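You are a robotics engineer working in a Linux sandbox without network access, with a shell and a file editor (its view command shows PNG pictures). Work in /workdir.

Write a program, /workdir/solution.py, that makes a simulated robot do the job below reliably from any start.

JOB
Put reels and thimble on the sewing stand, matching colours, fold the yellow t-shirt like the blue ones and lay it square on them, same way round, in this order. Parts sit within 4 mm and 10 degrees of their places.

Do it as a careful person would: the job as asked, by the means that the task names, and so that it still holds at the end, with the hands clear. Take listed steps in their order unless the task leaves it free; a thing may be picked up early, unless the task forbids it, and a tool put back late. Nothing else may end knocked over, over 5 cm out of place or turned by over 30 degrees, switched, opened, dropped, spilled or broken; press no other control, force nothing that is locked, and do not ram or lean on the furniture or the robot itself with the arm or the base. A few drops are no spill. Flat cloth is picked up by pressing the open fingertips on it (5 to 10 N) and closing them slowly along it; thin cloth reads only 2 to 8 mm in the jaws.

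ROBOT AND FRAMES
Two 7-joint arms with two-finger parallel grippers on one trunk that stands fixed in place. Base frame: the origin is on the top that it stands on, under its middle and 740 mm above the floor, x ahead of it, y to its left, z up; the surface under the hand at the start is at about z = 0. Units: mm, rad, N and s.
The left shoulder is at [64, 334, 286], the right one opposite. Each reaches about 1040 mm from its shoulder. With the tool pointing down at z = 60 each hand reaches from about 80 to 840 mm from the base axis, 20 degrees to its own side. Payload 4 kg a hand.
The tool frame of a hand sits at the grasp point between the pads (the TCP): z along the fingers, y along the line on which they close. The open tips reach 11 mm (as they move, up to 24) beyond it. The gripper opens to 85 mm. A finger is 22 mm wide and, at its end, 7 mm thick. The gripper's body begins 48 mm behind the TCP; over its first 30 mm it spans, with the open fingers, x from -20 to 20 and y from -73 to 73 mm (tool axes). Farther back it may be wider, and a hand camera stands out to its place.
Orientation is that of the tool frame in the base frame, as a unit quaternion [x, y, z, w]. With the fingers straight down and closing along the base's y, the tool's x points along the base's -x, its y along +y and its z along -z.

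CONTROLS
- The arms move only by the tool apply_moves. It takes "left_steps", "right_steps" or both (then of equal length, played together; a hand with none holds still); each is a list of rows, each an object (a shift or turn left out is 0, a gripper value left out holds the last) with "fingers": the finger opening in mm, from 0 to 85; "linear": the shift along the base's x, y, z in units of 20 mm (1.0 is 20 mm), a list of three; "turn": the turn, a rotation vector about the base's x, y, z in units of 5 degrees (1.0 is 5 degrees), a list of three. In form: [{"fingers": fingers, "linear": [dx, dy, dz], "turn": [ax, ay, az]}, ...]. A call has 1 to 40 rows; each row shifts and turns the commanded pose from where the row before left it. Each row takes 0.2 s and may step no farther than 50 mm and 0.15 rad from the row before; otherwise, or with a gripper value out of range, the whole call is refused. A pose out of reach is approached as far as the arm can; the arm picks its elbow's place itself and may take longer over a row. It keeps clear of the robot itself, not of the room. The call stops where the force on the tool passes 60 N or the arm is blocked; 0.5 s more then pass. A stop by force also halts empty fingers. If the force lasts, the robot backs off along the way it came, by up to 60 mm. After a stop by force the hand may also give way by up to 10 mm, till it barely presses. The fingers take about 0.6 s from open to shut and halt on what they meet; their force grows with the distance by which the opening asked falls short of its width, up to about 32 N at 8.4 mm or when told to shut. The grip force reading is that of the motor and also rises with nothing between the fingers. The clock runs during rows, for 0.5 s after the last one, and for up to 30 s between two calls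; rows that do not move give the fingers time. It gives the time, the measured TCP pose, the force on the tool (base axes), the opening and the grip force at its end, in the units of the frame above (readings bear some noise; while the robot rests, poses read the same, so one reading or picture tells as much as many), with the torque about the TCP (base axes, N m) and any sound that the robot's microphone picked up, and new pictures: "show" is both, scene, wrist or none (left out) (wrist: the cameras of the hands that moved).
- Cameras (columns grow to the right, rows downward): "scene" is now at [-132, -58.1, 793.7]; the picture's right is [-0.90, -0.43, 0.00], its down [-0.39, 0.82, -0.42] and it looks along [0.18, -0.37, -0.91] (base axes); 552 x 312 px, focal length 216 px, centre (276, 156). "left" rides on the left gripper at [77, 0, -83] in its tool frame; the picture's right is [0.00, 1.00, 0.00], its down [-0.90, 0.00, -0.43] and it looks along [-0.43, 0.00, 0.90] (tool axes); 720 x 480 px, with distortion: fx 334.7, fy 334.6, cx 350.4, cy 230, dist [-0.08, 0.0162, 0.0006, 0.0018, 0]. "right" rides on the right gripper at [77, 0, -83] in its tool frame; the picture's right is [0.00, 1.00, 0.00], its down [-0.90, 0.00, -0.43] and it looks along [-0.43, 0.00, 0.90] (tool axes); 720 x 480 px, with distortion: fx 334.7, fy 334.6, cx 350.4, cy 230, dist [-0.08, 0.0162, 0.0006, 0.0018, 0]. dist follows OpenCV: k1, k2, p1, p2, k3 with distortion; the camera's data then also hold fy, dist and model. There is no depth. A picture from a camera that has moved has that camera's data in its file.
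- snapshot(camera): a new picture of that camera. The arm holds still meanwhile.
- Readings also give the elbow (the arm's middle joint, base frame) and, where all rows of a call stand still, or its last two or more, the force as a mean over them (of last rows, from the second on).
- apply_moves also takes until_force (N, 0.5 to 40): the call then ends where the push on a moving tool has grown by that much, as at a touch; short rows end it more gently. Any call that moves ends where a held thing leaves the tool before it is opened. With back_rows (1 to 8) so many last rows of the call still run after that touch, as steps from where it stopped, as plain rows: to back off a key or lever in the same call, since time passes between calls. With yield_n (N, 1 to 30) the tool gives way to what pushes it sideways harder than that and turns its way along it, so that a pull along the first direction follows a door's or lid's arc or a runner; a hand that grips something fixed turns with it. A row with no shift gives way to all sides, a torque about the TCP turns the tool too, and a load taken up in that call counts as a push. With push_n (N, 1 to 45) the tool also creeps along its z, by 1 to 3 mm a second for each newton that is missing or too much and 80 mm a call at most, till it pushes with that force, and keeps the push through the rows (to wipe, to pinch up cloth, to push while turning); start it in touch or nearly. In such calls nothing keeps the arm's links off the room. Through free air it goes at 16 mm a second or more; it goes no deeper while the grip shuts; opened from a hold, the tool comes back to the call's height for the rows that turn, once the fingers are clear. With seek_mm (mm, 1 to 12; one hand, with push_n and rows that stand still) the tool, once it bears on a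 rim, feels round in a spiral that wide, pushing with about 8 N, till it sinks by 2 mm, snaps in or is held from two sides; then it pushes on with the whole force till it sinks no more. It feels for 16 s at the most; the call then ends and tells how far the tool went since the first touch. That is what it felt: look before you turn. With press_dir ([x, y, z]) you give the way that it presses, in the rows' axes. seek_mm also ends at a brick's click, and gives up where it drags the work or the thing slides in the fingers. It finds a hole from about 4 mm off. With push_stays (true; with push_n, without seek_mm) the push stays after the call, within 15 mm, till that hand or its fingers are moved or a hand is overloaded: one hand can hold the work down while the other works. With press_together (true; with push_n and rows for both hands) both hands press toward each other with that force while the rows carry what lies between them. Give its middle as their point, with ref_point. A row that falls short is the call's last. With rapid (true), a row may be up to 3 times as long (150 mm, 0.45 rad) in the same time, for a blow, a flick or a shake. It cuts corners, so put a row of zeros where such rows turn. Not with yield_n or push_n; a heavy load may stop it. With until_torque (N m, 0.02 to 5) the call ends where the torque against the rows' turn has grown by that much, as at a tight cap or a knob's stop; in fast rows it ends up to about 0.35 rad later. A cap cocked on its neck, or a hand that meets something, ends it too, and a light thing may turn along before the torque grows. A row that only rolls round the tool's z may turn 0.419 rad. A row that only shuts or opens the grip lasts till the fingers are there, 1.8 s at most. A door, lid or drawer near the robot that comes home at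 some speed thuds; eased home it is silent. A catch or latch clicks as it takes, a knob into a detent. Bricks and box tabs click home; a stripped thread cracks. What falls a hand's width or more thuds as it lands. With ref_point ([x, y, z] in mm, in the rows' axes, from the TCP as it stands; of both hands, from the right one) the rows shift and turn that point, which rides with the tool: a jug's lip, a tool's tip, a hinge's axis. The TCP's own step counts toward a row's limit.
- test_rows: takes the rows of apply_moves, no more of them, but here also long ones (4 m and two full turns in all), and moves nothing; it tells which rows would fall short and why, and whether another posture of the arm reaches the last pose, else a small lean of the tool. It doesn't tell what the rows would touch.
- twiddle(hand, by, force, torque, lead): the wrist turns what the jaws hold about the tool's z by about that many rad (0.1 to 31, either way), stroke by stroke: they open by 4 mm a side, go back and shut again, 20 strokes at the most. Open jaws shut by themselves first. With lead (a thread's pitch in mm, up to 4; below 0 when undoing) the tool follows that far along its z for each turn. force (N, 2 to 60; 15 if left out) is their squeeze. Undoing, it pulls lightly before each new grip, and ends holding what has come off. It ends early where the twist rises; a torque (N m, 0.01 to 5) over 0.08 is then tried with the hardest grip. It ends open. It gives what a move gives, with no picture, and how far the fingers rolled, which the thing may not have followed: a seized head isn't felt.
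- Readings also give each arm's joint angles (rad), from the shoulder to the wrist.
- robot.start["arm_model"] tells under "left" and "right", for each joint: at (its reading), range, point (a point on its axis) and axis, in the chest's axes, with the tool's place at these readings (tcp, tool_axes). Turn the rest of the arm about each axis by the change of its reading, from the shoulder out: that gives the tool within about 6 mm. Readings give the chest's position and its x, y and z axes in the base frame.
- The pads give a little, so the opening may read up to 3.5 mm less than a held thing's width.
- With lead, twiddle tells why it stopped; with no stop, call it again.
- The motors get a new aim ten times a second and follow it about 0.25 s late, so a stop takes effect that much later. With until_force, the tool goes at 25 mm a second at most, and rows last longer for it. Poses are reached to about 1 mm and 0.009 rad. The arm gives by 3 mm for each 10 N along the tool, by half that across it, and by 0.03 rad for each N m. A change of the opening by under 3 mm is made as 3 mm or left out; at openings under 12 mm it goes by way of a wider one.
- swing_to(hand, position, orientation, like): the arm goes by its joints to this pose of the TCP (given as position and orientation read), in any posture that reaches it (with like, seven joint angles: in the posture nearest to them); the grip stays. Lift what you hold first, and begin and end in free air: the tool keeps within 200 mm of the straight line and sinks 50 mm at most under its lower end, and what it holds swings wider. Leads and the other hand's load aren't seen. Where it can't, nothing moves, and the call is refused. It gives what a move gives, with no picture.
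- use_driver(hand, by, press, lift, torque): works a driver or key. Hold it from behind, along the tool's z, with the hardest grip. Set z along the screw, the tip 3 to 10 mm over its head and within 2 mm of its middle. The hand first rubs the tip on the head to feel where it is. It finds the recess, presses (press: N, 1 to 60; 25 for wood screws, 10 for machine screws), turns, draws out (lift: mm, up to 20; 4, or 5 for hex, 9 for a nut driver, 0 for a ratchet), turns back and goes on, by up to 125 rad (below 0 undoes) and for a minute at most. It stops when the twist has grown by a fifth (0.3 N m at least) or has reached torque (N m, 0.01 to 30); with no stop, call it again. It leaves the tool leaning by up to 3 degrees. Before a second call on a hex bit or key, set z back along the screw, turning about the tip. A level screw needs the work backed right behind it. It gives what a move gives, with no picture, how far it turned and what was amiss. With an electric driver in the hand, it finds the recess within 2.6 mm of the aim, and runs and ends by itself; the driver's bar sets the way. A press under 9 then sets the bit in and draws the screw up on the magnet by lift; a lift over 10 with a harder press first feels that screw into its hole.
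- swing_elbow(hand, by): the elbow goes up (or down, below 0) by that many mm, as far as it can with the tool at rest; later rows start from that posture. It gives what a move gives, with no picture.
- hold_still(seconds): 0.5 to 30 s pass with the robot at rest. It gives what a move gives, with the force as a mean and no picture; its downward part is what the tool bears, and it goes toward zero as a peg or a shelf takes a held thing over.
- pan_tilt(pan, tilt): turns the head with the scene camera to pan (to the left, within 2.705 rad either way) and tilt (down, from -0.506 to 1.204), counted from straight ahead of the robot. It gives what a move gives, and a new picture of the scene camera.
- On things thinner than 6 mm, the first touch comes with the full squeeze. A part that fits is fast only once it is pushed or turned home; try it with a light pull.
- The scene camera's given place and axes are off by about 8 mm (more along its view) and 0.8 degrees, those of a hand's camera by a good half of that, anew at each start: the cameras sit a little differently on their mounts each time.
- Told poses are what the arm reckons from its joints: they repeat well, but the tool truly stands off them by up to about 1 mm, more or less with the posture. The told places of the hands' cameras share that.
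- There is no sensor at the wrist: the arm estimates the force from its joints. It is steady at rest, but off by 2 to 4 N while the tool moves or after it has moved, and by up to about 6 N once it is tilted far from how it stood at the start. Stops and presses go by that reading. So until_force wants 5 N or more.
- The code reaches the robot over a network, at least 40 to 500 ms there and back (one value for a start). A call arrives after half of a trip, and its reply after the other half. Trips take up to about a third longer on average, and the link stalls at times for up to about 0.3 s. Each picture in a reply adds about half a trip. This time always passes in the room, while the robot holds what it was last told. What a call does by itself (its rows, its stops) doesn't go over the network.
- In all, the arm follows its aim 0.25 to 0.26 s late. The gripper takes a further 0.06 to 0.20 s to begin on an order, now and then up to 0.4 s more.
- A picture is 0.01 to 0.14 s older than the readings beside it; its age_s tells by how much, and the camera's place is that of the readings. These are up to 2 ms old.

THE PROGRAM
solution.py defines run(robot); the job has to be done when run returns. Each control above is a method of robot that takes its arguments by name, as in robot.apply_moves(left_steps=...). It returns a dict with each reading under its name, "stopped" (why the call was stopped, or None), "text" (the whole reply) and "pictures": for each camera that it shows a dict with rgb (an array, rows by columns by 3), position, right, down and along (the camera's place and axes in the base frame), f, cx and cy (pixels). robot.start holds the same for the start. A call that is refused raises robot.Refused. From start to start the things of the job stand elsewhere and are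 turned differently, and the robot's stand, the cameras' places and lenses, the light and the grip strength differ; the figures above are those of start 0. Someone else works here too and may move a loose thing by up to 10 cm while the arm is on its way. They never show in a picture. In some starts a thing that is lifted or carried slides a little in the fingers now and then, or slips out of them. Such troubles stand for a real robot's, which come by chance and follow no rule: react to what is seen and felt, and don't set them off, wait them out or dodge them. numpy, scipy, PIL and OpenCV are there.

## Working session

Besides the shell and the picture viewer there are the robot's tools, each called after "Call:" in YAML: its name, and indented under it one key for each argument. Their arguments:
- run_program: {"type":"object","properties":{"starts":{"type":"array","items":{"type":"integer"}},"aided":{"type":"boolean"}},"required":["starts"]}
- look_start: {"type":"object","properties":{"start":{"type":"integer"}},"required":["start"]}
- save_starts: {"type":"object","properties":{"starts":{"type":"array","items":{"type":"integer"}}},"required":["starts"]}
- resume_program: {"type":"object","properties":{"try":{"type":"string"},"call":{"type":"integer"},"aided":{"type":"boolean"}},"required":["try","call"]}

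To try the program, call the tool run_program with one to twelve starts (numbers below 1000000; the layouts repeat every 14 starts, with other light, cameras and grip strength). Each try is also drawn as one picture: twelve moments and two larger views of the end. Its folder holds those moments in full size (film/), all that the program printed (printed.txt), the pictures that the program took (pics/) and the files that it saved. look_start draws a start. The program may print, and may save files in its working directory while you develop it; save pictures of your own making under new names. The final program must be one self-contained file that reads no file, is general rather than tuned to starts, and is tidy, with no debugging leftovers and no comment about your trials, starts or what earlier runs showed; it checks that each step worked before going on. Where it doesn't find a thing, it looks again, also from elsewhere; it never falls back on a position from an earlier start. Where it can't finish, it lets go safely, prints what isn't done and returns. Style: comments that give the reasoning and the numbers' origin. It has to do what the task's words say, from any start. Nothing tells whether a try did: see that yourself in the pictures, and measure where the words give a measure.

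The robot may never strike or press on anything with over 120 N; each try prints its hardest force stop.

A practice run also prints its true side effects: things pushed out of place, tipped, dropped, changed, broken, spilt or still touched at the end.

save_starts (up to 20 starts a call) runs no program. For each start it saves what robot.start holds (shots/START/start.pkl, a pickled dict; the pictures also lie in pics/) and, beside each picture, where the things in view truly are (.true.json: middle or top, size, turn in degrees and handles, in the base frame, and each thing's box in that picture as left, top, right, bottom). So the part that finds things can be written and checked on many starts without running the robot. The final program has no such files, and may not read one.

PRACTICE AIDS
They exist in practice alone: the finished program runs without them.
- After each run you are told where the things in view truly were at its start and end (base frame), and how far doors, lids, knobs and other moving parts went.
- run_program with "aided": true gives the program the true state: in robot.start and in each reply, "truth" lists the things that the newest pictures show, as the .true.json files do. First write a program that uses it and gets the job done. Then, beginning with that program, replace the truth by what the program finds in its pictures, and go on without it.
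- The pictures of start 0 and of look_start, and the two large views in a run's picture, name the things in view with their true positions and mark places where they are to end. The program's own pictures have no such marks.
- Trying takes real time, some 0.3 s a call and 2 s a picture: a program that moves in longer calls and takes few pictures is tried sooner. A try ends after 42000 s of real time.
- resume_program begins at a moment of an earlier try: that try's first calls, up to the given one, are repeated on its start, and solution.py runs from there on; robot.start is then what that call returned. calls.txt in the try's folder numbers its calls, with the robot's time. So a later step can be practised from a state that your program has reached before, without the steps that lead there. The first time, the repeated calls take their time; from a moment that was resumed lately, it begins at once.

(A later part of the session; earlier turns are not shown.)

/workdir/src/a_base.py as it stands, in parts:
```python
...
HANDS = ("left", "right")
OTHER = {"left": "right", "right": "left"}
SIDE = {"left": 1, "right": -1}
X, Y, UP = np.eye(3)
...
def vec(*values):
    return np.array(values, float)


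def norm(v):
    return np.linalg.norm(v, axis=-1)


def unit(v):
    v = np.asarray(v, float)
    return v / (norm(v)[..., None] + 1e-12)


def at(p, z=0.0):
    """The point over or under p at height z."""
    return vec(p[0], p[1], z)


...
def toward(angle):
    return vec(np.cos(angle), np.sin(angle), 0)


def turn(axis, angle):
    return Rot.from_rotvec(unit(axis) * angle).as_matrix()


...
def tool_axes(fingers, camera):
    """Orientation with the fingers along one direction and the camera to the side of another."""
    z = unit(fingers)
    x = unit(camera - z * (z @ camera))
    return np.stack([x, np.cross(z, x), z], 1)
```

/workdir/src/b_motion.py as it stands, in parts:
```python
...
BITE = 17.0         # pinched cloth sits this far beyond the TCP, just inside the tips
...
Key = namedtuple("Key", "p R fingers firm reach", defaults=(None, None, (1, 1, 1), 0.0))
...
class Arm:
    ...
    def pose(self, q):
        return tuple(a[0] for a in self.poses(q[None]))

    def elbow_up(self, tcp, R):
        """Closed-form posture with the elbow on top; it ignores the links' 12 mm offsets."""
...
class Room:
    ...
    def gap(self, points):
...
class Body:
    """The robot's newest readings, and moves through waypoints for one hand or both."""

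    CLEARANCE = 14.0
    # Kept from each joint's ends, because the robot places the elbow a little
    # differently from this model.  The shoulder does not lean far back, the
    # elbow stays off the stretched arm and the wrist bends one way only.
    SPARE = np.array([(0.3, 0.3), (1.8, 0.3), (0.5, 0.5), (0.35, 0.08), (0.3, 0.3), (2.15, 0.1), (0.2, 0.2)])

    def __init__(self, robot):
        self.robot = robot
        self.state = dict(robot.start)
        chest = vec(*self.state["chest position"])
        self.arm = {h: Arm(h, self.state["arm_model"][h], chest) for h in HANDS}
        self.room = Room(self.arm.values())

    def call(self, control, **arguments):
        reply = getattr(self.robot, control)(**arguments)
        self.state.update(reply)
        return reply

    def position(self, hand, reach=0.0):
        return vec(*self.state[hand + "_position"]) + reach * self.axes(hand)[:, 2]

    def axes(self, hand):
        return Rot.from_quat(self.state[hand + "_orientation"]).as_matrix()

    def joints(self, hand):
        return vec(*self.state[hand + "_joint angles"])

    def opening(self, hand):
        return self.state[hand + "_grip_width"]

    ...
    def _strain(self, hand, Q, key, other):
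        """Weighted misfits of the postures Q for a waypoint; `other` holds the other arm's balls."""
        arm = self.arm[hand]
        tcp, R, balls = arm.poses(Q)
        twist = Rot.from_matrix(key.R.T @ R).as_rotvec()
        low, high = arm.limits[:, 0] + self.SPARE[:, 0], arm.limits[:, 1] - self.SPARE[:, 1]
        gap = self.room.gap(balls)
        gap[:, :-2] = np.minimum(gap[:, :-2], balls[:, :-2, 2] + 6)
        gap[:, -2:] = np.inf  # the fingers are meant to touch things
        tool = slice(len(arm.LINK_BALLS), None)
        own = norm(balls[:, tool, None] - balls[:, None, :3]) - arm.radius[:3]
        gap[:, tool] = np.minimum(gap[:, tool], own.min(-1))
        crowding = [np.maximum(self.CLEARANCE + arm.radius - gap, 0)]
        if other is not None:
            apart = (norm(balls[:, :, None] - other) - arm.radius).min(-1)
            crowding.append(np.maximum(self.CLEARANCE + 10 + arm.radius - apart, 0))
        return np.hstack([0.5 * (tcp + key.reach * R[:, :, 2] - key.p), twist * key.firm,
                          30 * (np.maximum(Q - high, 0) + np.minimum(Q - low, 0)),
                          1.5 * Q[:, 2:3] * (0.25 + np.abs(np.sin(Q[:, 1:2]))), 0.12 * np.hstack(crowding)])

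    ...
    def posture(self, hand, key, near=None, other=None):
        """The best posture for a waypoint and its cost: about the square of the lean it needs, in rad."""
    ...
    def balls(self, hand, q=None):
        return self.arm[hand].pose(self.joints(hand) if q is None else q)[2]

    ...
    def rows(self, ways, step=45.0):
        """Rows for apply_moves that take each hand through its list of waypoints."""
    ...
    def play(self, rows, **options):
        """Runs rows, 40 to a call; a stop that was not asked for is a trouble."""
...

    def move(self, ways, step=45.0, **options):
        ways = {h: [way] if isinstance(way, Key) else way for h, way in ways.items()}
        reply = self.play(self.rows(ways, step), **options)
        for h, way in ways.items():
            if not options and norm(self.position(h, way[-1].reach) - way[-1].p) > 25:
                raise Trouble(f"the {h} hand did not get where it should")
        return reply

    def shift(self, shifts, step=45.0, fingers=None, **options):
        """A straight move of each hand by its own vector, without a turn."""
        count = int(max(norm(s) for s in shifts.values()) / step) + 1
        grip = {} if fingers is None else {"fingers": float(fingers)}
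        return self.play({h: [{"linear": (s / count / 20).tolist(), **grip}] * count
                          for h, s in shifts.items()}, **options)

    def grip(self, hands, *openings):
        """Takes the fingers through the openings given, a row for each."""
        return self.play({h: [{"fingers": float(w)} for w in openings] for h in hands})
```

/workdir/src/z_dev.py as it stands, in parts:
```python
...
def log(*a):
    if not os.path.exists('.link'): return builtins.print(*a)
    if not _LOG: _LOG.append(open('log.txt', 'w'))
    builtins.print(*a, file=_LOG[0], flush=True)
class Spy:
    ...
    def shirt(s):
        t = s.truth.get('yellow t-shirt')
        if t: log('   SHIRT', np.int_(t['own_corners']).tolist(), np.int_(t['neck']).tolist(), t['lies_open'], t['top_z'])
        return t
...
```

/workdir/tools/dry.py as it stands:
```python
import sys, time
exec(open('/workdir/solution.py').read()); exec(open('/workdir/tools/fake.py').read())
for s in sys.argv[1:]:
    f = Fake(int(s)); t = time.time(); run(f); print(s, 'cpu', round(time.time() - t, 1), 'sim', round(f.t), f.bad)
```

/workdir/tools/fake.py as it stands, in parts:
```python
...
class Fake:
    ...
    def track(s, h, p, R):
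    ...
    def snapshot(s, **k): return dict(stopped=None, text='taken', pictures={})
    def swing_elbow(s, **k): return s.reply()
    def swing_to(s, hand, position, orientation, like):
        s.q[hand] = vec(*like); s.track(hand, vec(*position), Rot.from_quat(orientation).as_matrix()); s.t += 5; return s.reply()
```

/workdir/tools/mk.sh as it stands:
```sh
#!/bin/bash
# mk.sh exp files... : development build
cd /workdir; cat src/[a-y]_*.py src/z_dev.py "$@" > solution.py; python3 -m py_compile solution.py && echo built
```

View /workdir/pics/m.png

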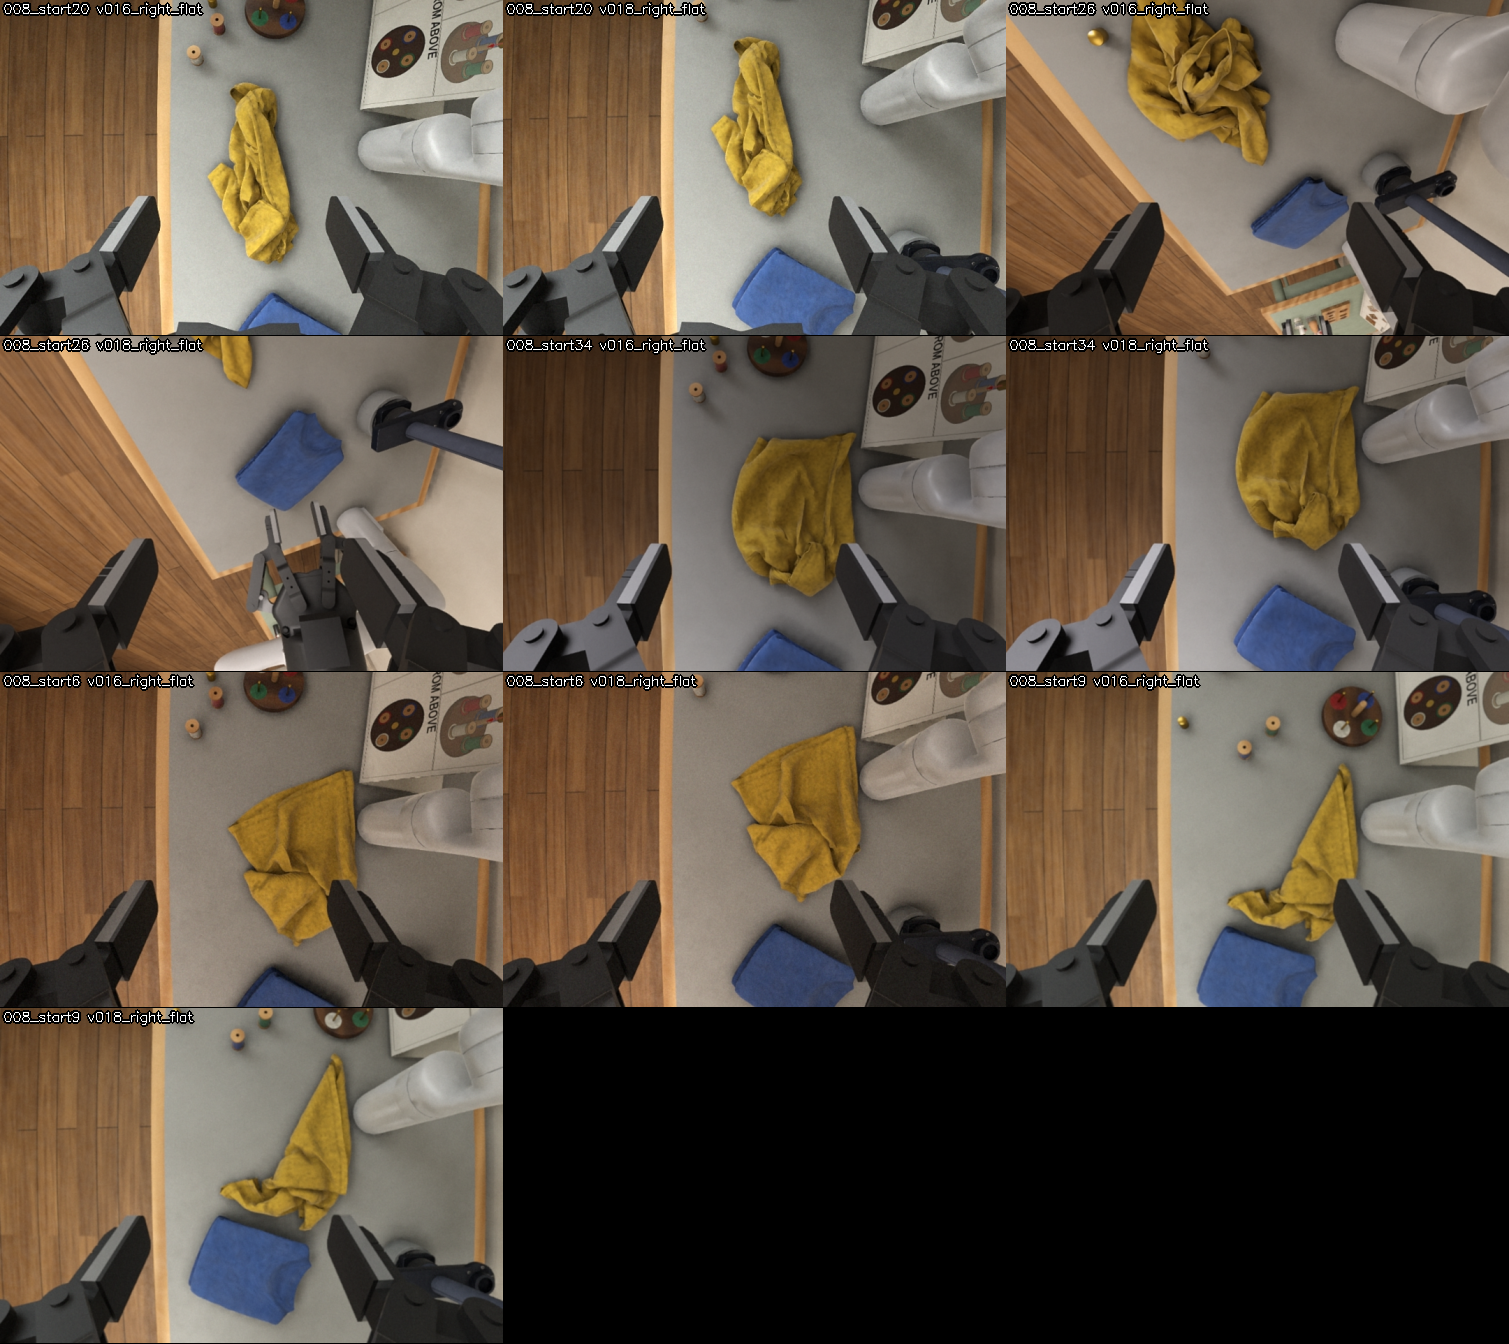

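View /workdir/runs/008_start6/film.png

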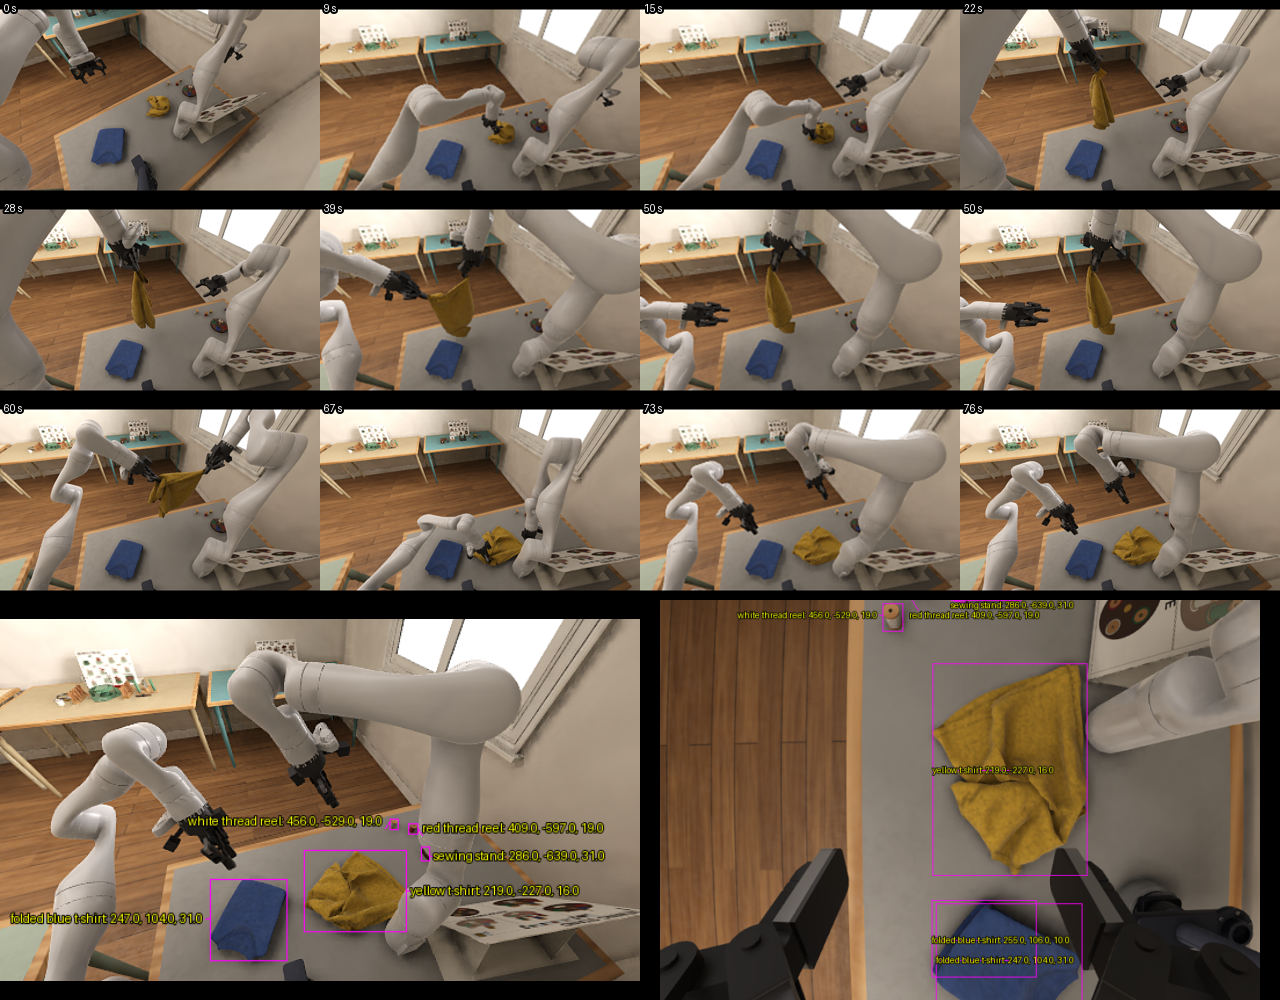

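```bash
cd /workdir && python3 - <<'E'
import re
s=open('src/b_motion.py').read()
s=s.replace("(0.35, 0.08), (0.3, 0.3), (2.15, 0.1), (0.2, 0.2)])","(0.35, 0.1), (0.3, 0.3), (2.4, 0.1), (0.2, 0.2)])")
s=s.replace("""        gap[:, -2:] = np.inf  # the fingers are meant to touch things
""","""        gap[:, [0, -2, -1]] = np.inf  # the arm is joined to its foot, and the fingers are meant to touch
""")
s=s.replace("""        reply = self.play(self.rows(ways, step), **options)
""","""        for h in ways:
            self.raise_elbow(h)
        reply = self.play(self.rows(ways, step), **options)
""")
s=s.replace("""    def move(self, ways""","""    def raise_elbow(self, hand):
        \"\"\"Rows let the elbow drift sideways, while the plans count on it being on top.\"\"\"
        q = self.joints(hand)
        if abs(q[2]) > 0.35 and q[1] > 0.3:
            arm = self.arm[hand]
            top = self.balls(hand, arm.elbow_up(*arm.pose(q)[:2]))[3, 2]
            self.call("swing_elbow", hand=hand, by=float(max(top - self.balls(hand)[3, 2], 0) + 10))

    def move(self, ways""")
open('src/b_motion.py','w').write(s)
s=open('tools/fake.py').read()
s=s.replace("    def swing_elbow(s, **k): return s.reply()\n","""    def swing_elbow(s, hand, by):
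        p, R, _ = s.arm[hand].pose(s.q[hand]); s.q[hand] = s.arm[hand].elbow_up(p, R); s.track(hand, p, R); s.t += 1.5; return s.reply()
""")
open('tools/fake.py','w').write(s)
E
cat > exp/e7.py <<'E'

def sideways(h, tilt=0):
    t = np.radians(tilt)
    return tool_axes(vec(0, -SIDE[h] * np.cos(t), -np.sin(t)), vec(0, SIDE[h] * np.sin(t), -np.cos(t)))
def C(p, R=None, f=None, firm=(1, 1, 1)): return Key(np.array(p, float), R, f, firm, BITE)
def seq(*L): return {k: [l[k] for l in L] for k in L[0]}
FLAT = (25, 1, 3)
def corners(b, fake=None):
    if FAKE: return np.array(fake, float)
    t = SPY.shirt(); return np.array(t['own_corners'] + [t['neck']])
def pinch(b, spots, w=30):
    b.move({h: [C(at(p, 110), R, w, FLAT), C(at(p, 30), R, w, FLAT)] for h, (p, R) in spots.items()})
    low = {h: b.position(h, 23)[2] - 11 * abs(b.axes(h)[2, 0]) for h in spots}
    b.shift({h: -(low[h] + 0.5) * UP for h in spots}, step=10)
    b.grip(spots, 0)
    return all(b.opening(h) > 0.6 for h in spots)
def look(b, c, tag, half=170, z=330):
    b.move({h: Key(at(c, z) + SIDE[h] * half * Y, sideways(h, 90), 85) for h in HANDS})
    SPY.tag = tag
    for h in HANDS: b.call('snapshot', camera=h)
    SPY.tag = ''
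def release(b, hands, w=25):
    b.grip(hands, w)
    b.shift({k: vec(0, 0, 70) for k in hands}, step=25)
def laid(L, h, mu=0.7):
    k = L + mu * h; Lt = k - np.sqrt(k * k - L * L + h * h)
    return Lt + mu * Lt * np.arccosh(1 + h / (mu * Lt))
def arc(p, q, R, rise, z=14):
    return [C(at(p + (q - p) * (1 - np.cos(a)) / 2, 6 + (z - 6) * a / np.pi + rise * np.sin(a)), R, None, (2, 1, 3)) for a in np.linspace(0, np.pi, 7)[1:]]
def run(robot):
    global FAKE
    FAKE = 'Fake' in str(type(robot))
    b = Body(Spy(robot))
    if FAKE: robot.room = b.room
    n = int(os.environ.get('V', 0)) if FAKE else int(os.getcwd().split('start')[-1]) // 14
    for nm in ('sewing stand',):
        if nm in SPY.truth: b.room.things[nm] = [(*SPY.truth[nm]['centre'][:2], 70, 70)]
    t = SPY.truth['leaflet']; u = toward(np.radians(t['yaw']))
    b.room.things['leaflet'] = [(*(vec(*t['centre']) + s * u)[:2], r, z) for s in (-170, -85, 0, 85, 170) for r, z in ((45, 270), (90, 100))]
    pile = SPY.truth['folded blue t-shirt']
    c = np.array(SPY.shirt()['centre'])
    b.call('pan_tilt', pan=-0.3, tilt=0.75)
    h = HANDS[n % 2]; o = OTHER[h]
    H = vec(370, -130, 840)
    b.move({o: C(at(H, 350) + SIDE[o] * 260 * Y, sideways(o, 20)), h: C(at(c, 250), sideways(h, 90), 45, FLAT)})
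    b.move({h: C(at(c, 100), sideways(h, 90), 45, FLAT)})
    b.shift({h: -80 * UP}, step=5, until_force=6)
    b.grip([h], 0)
    if b.opening(h) < .6: return
    b.move({h: [C(at(c, 250)), C(H, sideways(h))]})
    for k in range(4):
        b.call('hold_still', seconds=0.5)
        SPY.tag = 'hang'; b.call('snapshot', camera='scene'); b.call('snapshot', camera=o)
        K = corners(b, [H - (380 + 140 * k) * UP]); a = K[K[:, 2].argmin()]
        b.move({o: Key(a + SIDE[o] * 100 * Y, sideways(o), 55, (1, 5, 5))})
        b.call('snapshot', camera=o)
        K = corners(b, K); a = K[K[:, 2].argmin()]
        b.shift({o: a + 5 * UP - b.position(o, 8)}, step=30)
        b.call('snapshot', camera=o)
        b.grip([o], 0)
        if b.opening(o) < 0.5:
            b.shift({o: SIDE[o] * 150 * Y}, fingers=55); continue
        d = norm(b.position(h, 10) - b.position(o, 10)); log('   LENGTH', d)
        if d > 490: break
        b.move({o: [C(at(H, 560) + SIDE[o] * 120 * Y, sideways(o)), C(H, sideways(o))],
                h: [C(at(H, 620) + SIDE[h] * 120 * Y, sideways(h)), C(H - (d - 70) * UP + SIDE[h] * 120 * Y, sideways(h, 20))]})
        b.grip([h], 60)
        h, o = o, h
        b.move({o: C(at(H, 330) + SIDE[o] * 220 * Y, sideways(o))})
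    else: return
    yc = -300; d -= 15
    def both(x, z, tilt): return {k: C([x, yc + SIDE[k] * d / 2, z], sideways(k, tilt)) for k in HANDS}
    b.move(both(420, 480, 45))
    SPY.tag = 'diag'; b.call('snapshot', camera='scene'); SPY.shirt()
    b.move(seq(both(580, 350, 60), both(450, 220, 70), both(175, 25, 80)), step=35)
    release(b, HANDS, 40)
    look(b, vec(350, yc, 0), 'diag')
    s = SIDE[o]
    K = corners(b, [(175, yc + s * 260, 0), (370, yc, 0), (175, yc - s * 260, 0), (490, yc + s * 110, 0), (300, yc, 0)])
    i = int(K[1, 0] < K[0, 0]); j = 3 - i
    if not 290 < norm(K[i] - K[j]) < 400: return
    hem = 'left' if K[i, 1] > yc else 'right'; slv = OTHER[hem]
    u = unit(at(K[j] - K[i])); v = np.cross(UP, u); v *= np.sign(v @ (K[4] - K[i]))
    if not pinch(b, {hem: (K[i] + 12 * u + 8 * v, tool_axes(-UP, -u)), slv: (K[j] + 10 * v, tool_axes(-UP, u))}): return
    b.move({k: C(at(b.position(k), 260)) for k in HANDS})
    e = SIDE[slv] * Y; xf = 190.; y0 = -285 * Y - 215 * e
    def two(xh, zh, xs, zs, tilt=90): return {hem: C(y0 + 12 * e + vec(xh, 0, zh), sideways(hem, tilt)), slv: C(y0 + 338 * e + vec(xs, 0, zs), sideways(slv, tilt))}
    b.move(two(430, 470, 430, 555, 60))
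    b.call('hold_still', seconds=0.5)
    SPY.tag = 'side'; b.call('snapshot', camera='scene'); SPY.shirt()
    way = [two(xf + 440, 425, xf + 440, 510, 60), two(xf + 265, 245, xf + 240, 330, 75)]
    if n // 2 == 2:
        b.move(seq(*way, two(215, 14, 130, 14)), step=35)
        release(b, HANDS); look(b, vec(370, -285, 0), 'flat'); SPY.shirt()
        look(b, vec(370, -285, 0), 'flat', 150, 180)
        return
    b.move(seq(*way, two(xf + 252 - laid(307, 115), 115, xf + 340 - laid(480, 190), 190)), step=35)
    b.call('snapshot', camera='scene'); SPY.shirt()
    b.move(seq(two(xf, 55, xf, 135), two(xf + 30, 38, xf + 80, 85), two(xf + 48, 18, xf + 135, 18)), step=25)
    release(b, HANDS)
    look(b, vec(350, -285, 0), 'flap1')
    F = np.zeros((5, 3)); F[1 - i] = y0 + (xf + 252) * X; F[3 - (1 - i)] = y0 + 340 * e + (xf + 340) * X; F[4] = y0 + 420 * e + (xf + 95) * X; F[i] = y0 + (xf + 60) * X
    K = corners(b, F)
    A, B, N = K[1 - i], K[2 + i], K[4]
    if not 320 < norm(A - B) < 390 or min(A[2], B[2]) < -15: return
    u = turn(UP, -SIDE[slv] * np.arcsin(157 / norm(at(N - A)))) @ unit(at(N - A)); v = np.cross(u, UP) * SIDE[slv]
    log('   AXIS', u * 100, v * 100, 'tip', (B - A) @ u, (B - A) @ v, 'neck', (N - A) @ u)
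    mid = at(A) - 157 * v; L = (N - A) @ u + 10
    P = {hem: at(A) + 12 * u - 8 * v, slv: at(B) - 10 * v}; R = {hem: tool_axes(-UP, -u), slv: tool_axes(-UP, u)}
    if not pinch(b, {k: (P[k], R[k]) for k in HANDS}): return
    D = {k: (P[k] - mid) @ v - 97 for k in HANDS}
    b.move({k: arc(P[k], P[k] - 2 * D[k] * v, R[k], 0.7 * D[k], 20) for k in HANDS}, step=30)
    release(b, HANDS)
    look(b, vec(330, -285, 0), 'flap2'); SPY.shirt()
    if n // 2 % 3 == 0:
        P = {'left': mid + (L - 28) * u + 75 * v, 'right': mid + (L - 28) * u - 75 * v}; R = {'left': tool_axes(-UP, v), 'right': tool_axes(-UP, -v)}
        b.move({k: C(at(P[k], 250) + SIDE[k] * 60 * (X + Y), R[k]) for k in P})
    else:
        P = {'right': mid + (L - 30) * u}; R = {'right': tool_axes(-UP, v)}
        b.move({'left': C([400, 200, 300], sideways('left', 90))})
    if not pinch(b, {k: (P[k], R[k]) for k in P}, 40): return
    b.move({k: arc(P[k], P[k] - (L - 40) * u, R[k], 140, 28) for k in P}, step=35)
    release(b, list(P), 30)
    look(b, vec(330, -285, 0), 'half'); SPY.shirt()
    g = 'left'
    b.move({'right': C([380, -620, 300], sideways('right', 90))})
    w = toward(np.radians(pile['yaw'] + 90)); pc = at(pile['centre'])
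    if n // 6 == 0: p, a, q, z = mid + (L / 2 - 22) * u, u, pc - 100 * w, -w      # by the fold edge
    else: p, a, q, z = mid + 30 * u, -u, pc + 85 * w, w                         # by the collar end
    s = min((1, -1), key=lambda s: sum(b.posture(g, C(pp, tool_axes(-UP, s * np.cross(UP, aa))))[0][6] ** 2 for pp, aa in ((p, a), (q, z))))
    R1, R2 = (tool_axes(-UP, s * np.cross(UP, aa)) for aa in (a, z))
    b.move({g: [C(at(p, 150), R1, 65, FLAT), C(at(p, 50), R1, 65, FLAT)]})
    b.shift({g: -50 * UP}, step=5, until_force=7)
    b.grip([g], 0)
    b.move({g: [C(at(p - 60 * a, 160), R1), C(at(p - 150 * a, 300), R1)]}, step=30)
    SPY.tag = 'carry'; b.call('snapshot', camera='scene')
    b.move({g: C(at(q - 215 * z, 290), R2)}, step=30)
    b.call('snapshot', camera='scene')
    b.move({g: [C(at(q - 215 * z, 240), R2), C(at(q - 120 * z, 190), R2), C(at(q - 40 * z, 120), R2), C(at(q, 62), R2)]}, step=25)
    release(b, [g], 60)
    b.move({g: Key(at(pc, 250), R2, 85)}); SPY.tag = 'end'; b.call('snapshot', camera=g); SPY.shirt()
E
tools/mk.sh exp/e7.py && V=1 OMP_NUM_THREADS=1 python3 tools/dry.py 6 | grep -v SHIRT | cut -c1-260
```

```text
built
#1 run:pan_tilt  t0 +0.0 r0  
#2 raise_elbow:swing_elbow 0 t2 +1.5 r0 r:[209,-782,281] w85.0 F[0,0,0] q[-1.3,0.4,0.0,1.4,0.0,1.3,-1.9]  
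#3 run 40 t10 +8.6 r0 l:[392,112,360] w85.0 F[0,0,0] q[0.4,0.4,0.7,1.8,-1.0,1.8,-0.0] r:[290,-420,270] w45.0 F[0,0,0] q[-0.9,-0.1,-0.5,2.1,-0.0,1.2,-1.4]  ['ROOM -16']
#4 run 10 t13 +2.6 r0 l:[370,146,356] w85.0 F[0,0,0] q[0.3,0.3,0.8,2.1,-1.1,1.8,-0.6] r:[310,-330,267] w45.0 F[0,0,0] q[-0.7,-0.1,-0.7,2.1,-0.1,1.2,-1.5]  ['ROOM -7']
#5 run 4 t14 +1.4 r0 r:[310,-330,117] w45.0 F[0,0,0] q[-0.6,0.3,-0.7,2.4,0.3,0.6,-1.9]  ['ROOM -5']
#6 run 17 t18 +4.0 r0 r:[310,-330,37] w45.0 F[0,0,0] q[-0.2,0.5,-0.3,2.5,0.7,0.2,-2.2] TOUCH ['ROOM -13']
#7 run 1 t19 +0.8 r0 r:[310,-330,37] w3.0 F[0,0,0] q[-0.2,0.5,-0.3,2.5,0.7,0.2,-2.2]  ['ROOM -13']
#8 run 21 t24 +5.1 r0 r:[370,-147,840] w3.0 F[0,0,0] q[-0.6,0.1,-0.3,1.0,-1.7,1.9,-2.0]  ['ROOM -8']
#9 run:hold_still  t24 +0.0 r0  
#12 raise_elbow:swing_elbow 0 t26 +1.5 r0 l:[370,146,356] w85.0 F[0,0,0] q[-0.3,0.3,0.0,2.1,-1.1,1.5,-0.7]  
#13 run 5 t27 +1.6 r0 l:[370,-30,460] w55.0 F[0,0,0] q[-0.0,0.3,-0.2,2.2,-1.7,1.4,-0.7]  ['ROOM -3']
#15 run 4 t29 +1.4 r0 l:[370,-122,465] w55.0 F[0,0,0] q[0.2,0.3,-0.3,2.1,-1.9,1.2,-0.7]  ['ROOM -4']
#17 run 1 t29 +0.8 r0 l:[370,-122,465] w3.0 F[0,0,0] q[0.2,0.3,-0.3,2.1,-1.9,1.2,-0.7]  ['ROOM -4']
   LENGTH 375.0373414661833
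#18 run 13 t33 +3.3 r0 l:[370,-113,840] w3.0 F[0,0,0] q[0.1,0.1,-0.4,1.0,-1.3,1.2,-2.1] r:[366,-265,542] w3.0 F[0,0,0] q[-0.8,0.0,-0.1,1.7,-1.0,1.9,-1.2]  ['ROOM -3']
#19 run 1 t33 +0.8 r0 r:[366,-265,542] w60.0 F[0,0,0] q[-0.8,0.0,-0.1,1.7,-1.0,1.9,-1.2]  ['ROOM -0']
#20 run 6 t35 +1.8 r0 r:[369,-367,331] w60.0 F[0,0,0] q[-0.9,0.7,-0.1,1.8,-0.8,1.9,-0.5]  ['ROOM -21']
#21 run:hold_still  t35 +0.0 r0  
#24 run 4 t37 +1.4 r0 r:[370,-230,320] w55.0 F[0,0,0] q[-0.7,0.7,-0.2,2.1,-1.0,1.7,-0.4]  ['ROOM -21']
#26 run 4 t38 +1.4 r0 r:[370,-138,325] w55.0 F[0,0,0] q[-0.6,0.6,-0.3,2.2,-1.2,1.5,-0.3]  ['ROOM -20']
#28 run 1 t39 +0.8 r0 r:[370,-138,325] w3.0 F[0,0,0] q[-0.6,0.6,-0.3,2.2,-1.2,1.5,-0.3]  ['ROOM -19']
   LENGTH 515.0222912929679
#29 run 11 t42 +2.8 r0 l:[420,-38,492] w3.0 F[0,0,0] q[0.2,0.2,-0.3,1.3,-0.7,1.3,-1.9] r:[414,-559,493] w3.0 F[0,0,0] q[-1.0,0.3,0.1,1.0,-0.7,2.0,-0.9]  ['ROOM -14']
#31 run 22 t47 +5.0 r0 l:[176,-48,42] w3.0 F[0,0,0] q[1.2,0.6,-0.1,2.1,-0.2,0.4,-2.6] r:[175,-553,42] w3.0 F[0,0,0] q[-1.1,0.5,0.1,2.3,-0.3,0.5,-0.1]  ['ROOM -22']
#32 release 1 t48 +0.8 r0 l:[176,-48,42] w40.0 F[0,0,0] q[1.2,0.6,-0.1,2.1,-0.2,0.4,-2.6] r:[175,-553,42] w40.0 F[0,0,0] q[-1.1,0.5,0.1,2.3,-0.3,0.5,-0.1]  ['ROOM -17']
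#33 release 3 t49 +1.2 r0 l:[176,-48,112] w40.0 F[0,0,0] q[1.2,0.4,-0.0,2.1,-0.1,0.6,-2.7] r:[175,-553,112] w40.0 F[0,0,0] q[-1.0,0.3,0.2,2.3,-0.2,0.7,-0.2]  ['ROOM -14']
#34 look 7 t51 +2.1 r0 l:[350,-130,330] w85.0 F[0,0,0] q[1.0,0.6,0.1,1.0,-0.0,1.6,-2.6] r:[350,-470,330] w85.0 F[0,0,0] q[-0.5,0.0,-0.0,1.7,0.0,1.4,-1.1]  ['ROOM -16']
#37 pinch 26 t57 +6.0 r0 l:[470,-399,37] w30.0 F[0,0,0] q[1.4,1.6,0.4,0.4,0.9,1.1,-1.3] r:[186,-546,47] w30.0 F[0,0,0] q[-0.5,0.5,0.4,2.4,0.1,0.3,-2.0]  ['ROOM -22']
#38 pinch 3 t58 +1.2 r0 l:[470,-399,18] w30.0 F[0,0,0] q[1.4,1.6,0.4,0.3,0.9,1.1,-1.3] r:[186,-546,24] w30.0 F[0,0,0] q[-0.5,0.6,0.4,2.5,0.1,0.2,-2.0]  ['ROOM -17']
#39 pinch 1 t59 +0.8 r0 l:[470,-399,18] w3.0 F[0,0,0] q[1.4,1.6,0.4,0.3,0.9,1.1,-1.3] r:[186,-546,24] w3.0 F[0,0,0] q[-0.5,0.6,0.4,2.5,0.1,0.2,-2.0]  ['ROOM -17']
#40 raise_elbow:swing_elbow 0 t60 +1.5 r0 l:[470,-399,18] w3.0 F[0,0,0] q[1.4,1.6,-0.0,0.3,1.2,1.2,-1.3]  
#41 raise_elbow:swing_elbow 0 t62 +1.5 r0 r:[186,-546,24] w3.0 F[0,0,0] q[-0.8,0.6,0.0,2.4,0.8,0.3,-2.8]  
#42 run 6 t64 +1.9 r0 l:[455,-398,267] w3.0 F[0,0,0] q[1.4,1.2,-0.1,0.4,1.2,1.3,-1.0] r:[190,-544,276] w3.0 F[0,0,0] q[-1.2,-0.0,-0.4,2.0,0.2,1.2,-2.0]  ['ROOM -9']
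#43 run 21 t68 +4.8 r0 l:[429,-153,569] w3.0 F[0,0,0] q[0.6,0.6,-0.6,0.4,0.1,1.7,-2.6] r:[427,-495,485] w3.0 F[0,0,0] q[-1.0,0.3,-0.5,1.0,-0.3,1.9,-1.1]  ['ROOM -22']
#44 run:hold_still  t68 +0.0 r0  
#46 raise_elbow:swing_elbow 0 t70 +1.5 r0 r:[427,-495,485] w3.0 F[0,0,0] q[-0.8,0.3,0.0,1.0,-0.5,1.9,-1.0]  
#47 raise_elbow:swing_elbow 0 t71 +1.5 r0 l:[429,-153,569] w3.0 F[0,0,0] q[0.7,0.6,0.0,0.4,-0.4,1.8,-2.5]  
#48 run 24 t77 +5.5 r0 l:[142,-162,207] w3.0 F[0,0,0] q[1.4,0.5,0.0,1.5,-0.1,1.1,-2.8] r:[189,-489,132] w3.0 F[0,0,0] q[-0.7,0.1,0.2,2.4,-0.0,0.7,-0.6]  ['ROOM -22']
#50 run 11 t80 +2.8 r0 l:[325,-162,35] w3.0 F[0,0,0] q[1.1,0.9,0.1,1.4,-0.1,0.8,-2.6] r:[238,-491,35] w3.0 F[0,0,0] q[-0.9,0.5,-0.0,2.4,-0.3,0.4,-0.4]  ['ROOM -22']
#51 release 1 t81 +0.8 r0 l:[325,-162,35] w25.0 F[0,0,0] q[1.1,0.9,0.1,1.4,-0.1,0.8,-2.6] r:[238,-491,35] w25.0 F[0,0,0] q[-0.9,0.5,-0.0,2.4,-0.3,0.4,-0.4]  ['ROOM -21']
#52 release 3 t82 +1.2 r0 l:[325,-162,105] w25.0 F[0,0,0] q[1.1,0.8,0.1,1.4,-0.1,1.0,-2.6] r:[238,-491,105] w25.0 F[0,0,0] q[-0.9,0.3,0.0,2.3,-0.2,0.6,-0.5]  ['ROOM -22']
#53 look 6 t84 +1.8 r0 l:[350,-115,330] w85.0 F[0,0,0] q[1.0,0.5,0.1,1.1,-0.0,1.5,-2.5] r:[350,-455,330] w85.0 F[0,0,0] q[-0.5,0.0,-0.1,1.8,0.0,1.4,-1.2]  ['ROOM -21']
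   AXIS [ -0. 100.   0.] [100.   0.  -0.] tip 339.99999999996777 88.00000000012143 neck 420.00000000005525
#56 pinch 8 t86 +2.2 r0 l:[520,-160,47] w30.0 F[0,0,0] q[0.8,1.1,0.1,0.8,-0.1,1.2,-2.3] r:[434,-488,47] w30.0 F[0,0,0] q[-0.5,0.6,-0.1,2.0,0.1,0.5,-1.2]  ['ROOM -22']
#57 pinch 3 t87 +1.2 r0 l:[520,-160,23] w30.0 F[0,0,0] q[0.8,1.1,0.1,0.8,-0.1,1.2,-2.3] r:[434,-488,23] w30.0 F[0,0,0] q[-0.4,0.7,-0.1,2.0,0.1,0.5,-1.2]  ['ROOM -20']
#58 pinch 1 t88 +0.8 r0 l:[520,-160,23] w3.0 F[0,0,0] q[0.8,1.1,0.1,0.8,-0.1,1.2,-2.3] r:[434,-488,23] w3.0 F[0,0,0] q[-0.4,0.7,-0.1,2.0,0.1,0.5,-1.2]  ['ROOM -20']
#59 run 16 t92 +3.8 r0 l:[244,-160,37] w3.0 F[0,0,0] q[1.3,0.8,0.1,1.6,-0.1,0.8,-2.7] r:[330,-489,37] w3.0 F[0,0,0] q[-0.6,0.6,-0.1,2.3,0.1,0.4,-1.1]  ['ROOM -22']
#60 release 1 t92 +0.8 r0 l:[244,-160,37] w25.0 F[0,0,0] q[1.3,0.8,0.1,1.6,-0.1,0.8,-2.7] r:[330,-489,37] w25.0 F[0,0,0] q[-0.6,0.6,-0.1,2.3,0.1,0.4,-1.1]  ['ROOM -22']
#61 release 3 t94 +1.2 r0 l:[244,-160,107] w25.0 F[0,0,0] q[1.3,0.7,0.1,1.5,-0.1,0.9,-2.7] r:[330,-489,107] w25.0 F[0,0,0] q[-0.7,0.4,-0.1,2.2,0.1,0.6,-1.1]  ['ROOM -22']
#62 look 6 t95 +1.8 r0 l:[330,-115,330] w85.0 F[0,0,0] q[1.1,0.5,0.1,1.1,-0.1,1.5,-2.6] r:[330,-455,330] w85.0 F[0,0,0] q[-0.6,-0.0,-0.2,1.8,-0.0,1.4,-1.1]  ['ROOM -19']
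#65 run 40 t104 +8.6 r0 l:[402,-53,280] w85.0 F[0,0,0] q[0.8,0.5,-0.1,1.3,0.1,1.4,-1.2] r:[186,-217,280] w85.0 F[0,0,0] q[0.3,-0.3,-0.3,2.2,-0.1,1.3,1.7]  ['ROOM -13']
#66 run 10 t107 +2.6 r0 l:[420,-38,267] w85.0 F[0,0,0] q[0.7,0.5,-0.2,1.3,0.1,1.3,-0.9] r:[150,-158,267] w85.0 F[0,0,0] q[0.6,-0.2,-0.4,2.2,-0.1,1.2,2.2]  ['ROOM -14']
#67 pinch 6 t108 +1.8 r0 l:[362,-98,47] w40.0 F[0,0,0] q[0.8,0.9,-0.2,1.5,0.1,0.9,-1.0] r:[211,-98,47] w40.0 F[0,0,0] q[0.6,0.5,-0.3,2.3,0.3,0.4,1.9]  ['ROOM -22']
#68 pinch 3 t110 +1.2 r0 l:[362,-98,24] w40.0 F[0,0,0] q[0.8,0.9,-0.2,1.5,0.1,0.8,-1.0] r:[211,-98,23] w40.0 F[0,0,0] q[0.7,0.6,-0.3,2.4,0.3,0.3,1.9]  ['ROOM -21']
#69 pinch 1 t110 +0.8 r0 l:[362,-98,24] w3.0 F[0,0,0] q[0.8,0.9,-0.2,1.5,0.1,0.8,-1.0] r:[211,-98,23] w3.0 F[0,0,0] q[0.7,0.6,-0.3,2.4,0.3,0.3,1.9]  ['ROOM -21']
#70 run 40 t119 +9.1 r0 l:[362,-418,135] w3.0 F[0,0,0] q[1.0,1.2,-0.3,0.4,-0.0,1.2,-1.0] r:[210,-428,136] w3.0 F[0,0,0] q[-0.5,0.1,0.4,2.5,-0.3,0.7,1.3]  ['ROOM -22']
#71 run 29 t126 +6.6 r0 l:[358,-480,43] w3.0 F[0,0,0] q[1.2,1.4,-0.1,0.4,0.1,0.9,-1.1] r:[213,-489,45] w3.0 F[0,0,0] q[-0.2,0.6,0.7,2.4,-0.6,0.5,-1.7]  ['ROOM -16']
#72 release 1 t127 +0.8 r0 l:[358,-480,43] w30.0 F[0,0,0] q[1.2,1.4,-0.1,0.4,0.1,0.9,-1.1] r:[213,-489,45] w30.0 F[0,0,0] q[-0.2,0.6,0.7,2.4,-0.6,0.5,-1.7]  ['ROOM -16']
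#73 release 3 t128 +1.2 r0 l:[358,-480,113] w30.0 F[0,0,0] q[1.2,1.3,-0.1,0.3,0.1,1.1,-1.1] r:[213,-489,115] w30.0 F[0,0,0] q[0.1,0.4,1.0,2.4,-0.3,0.7,-2.0]  ['ROOM -12']
#74 raise_elbow:swing_elbow 0 t130 +1.5 r0 r:[213,-489,115] w30.0 F[0,0,0] q[-0.7,0.3,0.0,2.4,0.1,0.7,-2.5]  
#75 look 14 t133 +3.5 r0 l:[330,-115,330] w85.0 F[0,0,0] q[1.1,0.5,0.2,1.1,-0.1,1.5,-2.5] r:[330,-455,330] w85.0 F[0,0,0] q[-0.7,-0.0,-0.2,1.8,-0.0,1.4,-1.1]  ['ROOM -22']
#78 run 4 t134 +1.4 r0 r:[380,-620,317] w85.0 F[0,0,0] q[-0.8,0.3,-0.1,1.5,0.0,1.4,-0.9]  ['ROOM -13']
#79 run 16 t138 +3.8 r0 l:[285,-307,67] w65.0 F[0,0,0] q[1.2,1.1,-0.1,0.8,0.1,1.3,-1.3]  ['ROOM -22']
#80 run 11 t141 +2.8 r0 l:[285,-307,17] w65.0 F[0,0,0] q[1.2,1.2,-0.1,0.8,0.1,1.2,-1.3] TOUCH ['ROOM -11']
#81 run 1 t142 +0.8 r0 l:[285,-307,17] w3.0 F[0,0,0] q[1.2,1.2,-0.1,0.8,0.1,1.2,-1.3]  ['ROOM -8']
#82 run 12 t145 +3.0 r0 l:[283,-449,315] w3.0 F[0,0,0] q[1.3,1.0,-0.1,0.4,0.1,1.3,-1.3]  ['ROOM -17']
#84 run 22 t150 +5.1 r0 l:[151,167,307] w3.0 F[0,0,0] q[0.4,-0.3,-0.4,2.1,-0.1,1.4,1.3]  ['ROOM -22']
#86 run 16 t154 +3.8 r0 l:[331,50,79] w3.0 F[0,0,0] q[0.5,0.6,-0.4,2.0,0.3,0.6,1.0]  ['ROOM -16']
#87 release 1 t155 +0.8 r0 l:[331,50,79] w60.0 F[0,0,0] q[0.5,0.6,-0.4,2.0,0.3,0.6,1.0]  ['ROOM -16']
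#88 release 3 t156 +1.2 r0 l:[331,50,149] w60.0 F[0,0,0] q[0.5,0.4,-0.4,1.9,0.2,0.8,1.1]  ['ROOM -13']
#89 raise_elbow:swing_elbow 0 t157 +1.5 r0 l:[331,50,149] w60.0 F[0,0,0] q[0.8,0.4,0.0,1.9,-0.0,0.8,1.3]  
#90 run 4 t159 +1.4 r0 l:[247,104,250] w85.0 F[0,0,0] q[0.8,0.0,-0.0,2.0,0.0,1.1,1.3]  ['ROOM -4']
6 cpu 2.4 sim 159 [' ROOM -16', ' ROOM -7', ' ROOM -5', ' ROOM -13', ' ROOM -13', ' ROOM -8', ' ROOM -3', ' ROOM -4', ' ROOM -4', ' ROOM -3', ' ROOM -0', ' ROOM -21', ' ROOM -21', ' ROOM -20', ' ROOM -19', ' ROOM -14', ' ROOM -22', ' ROOM -17', ' ROOM -14', ' 
```

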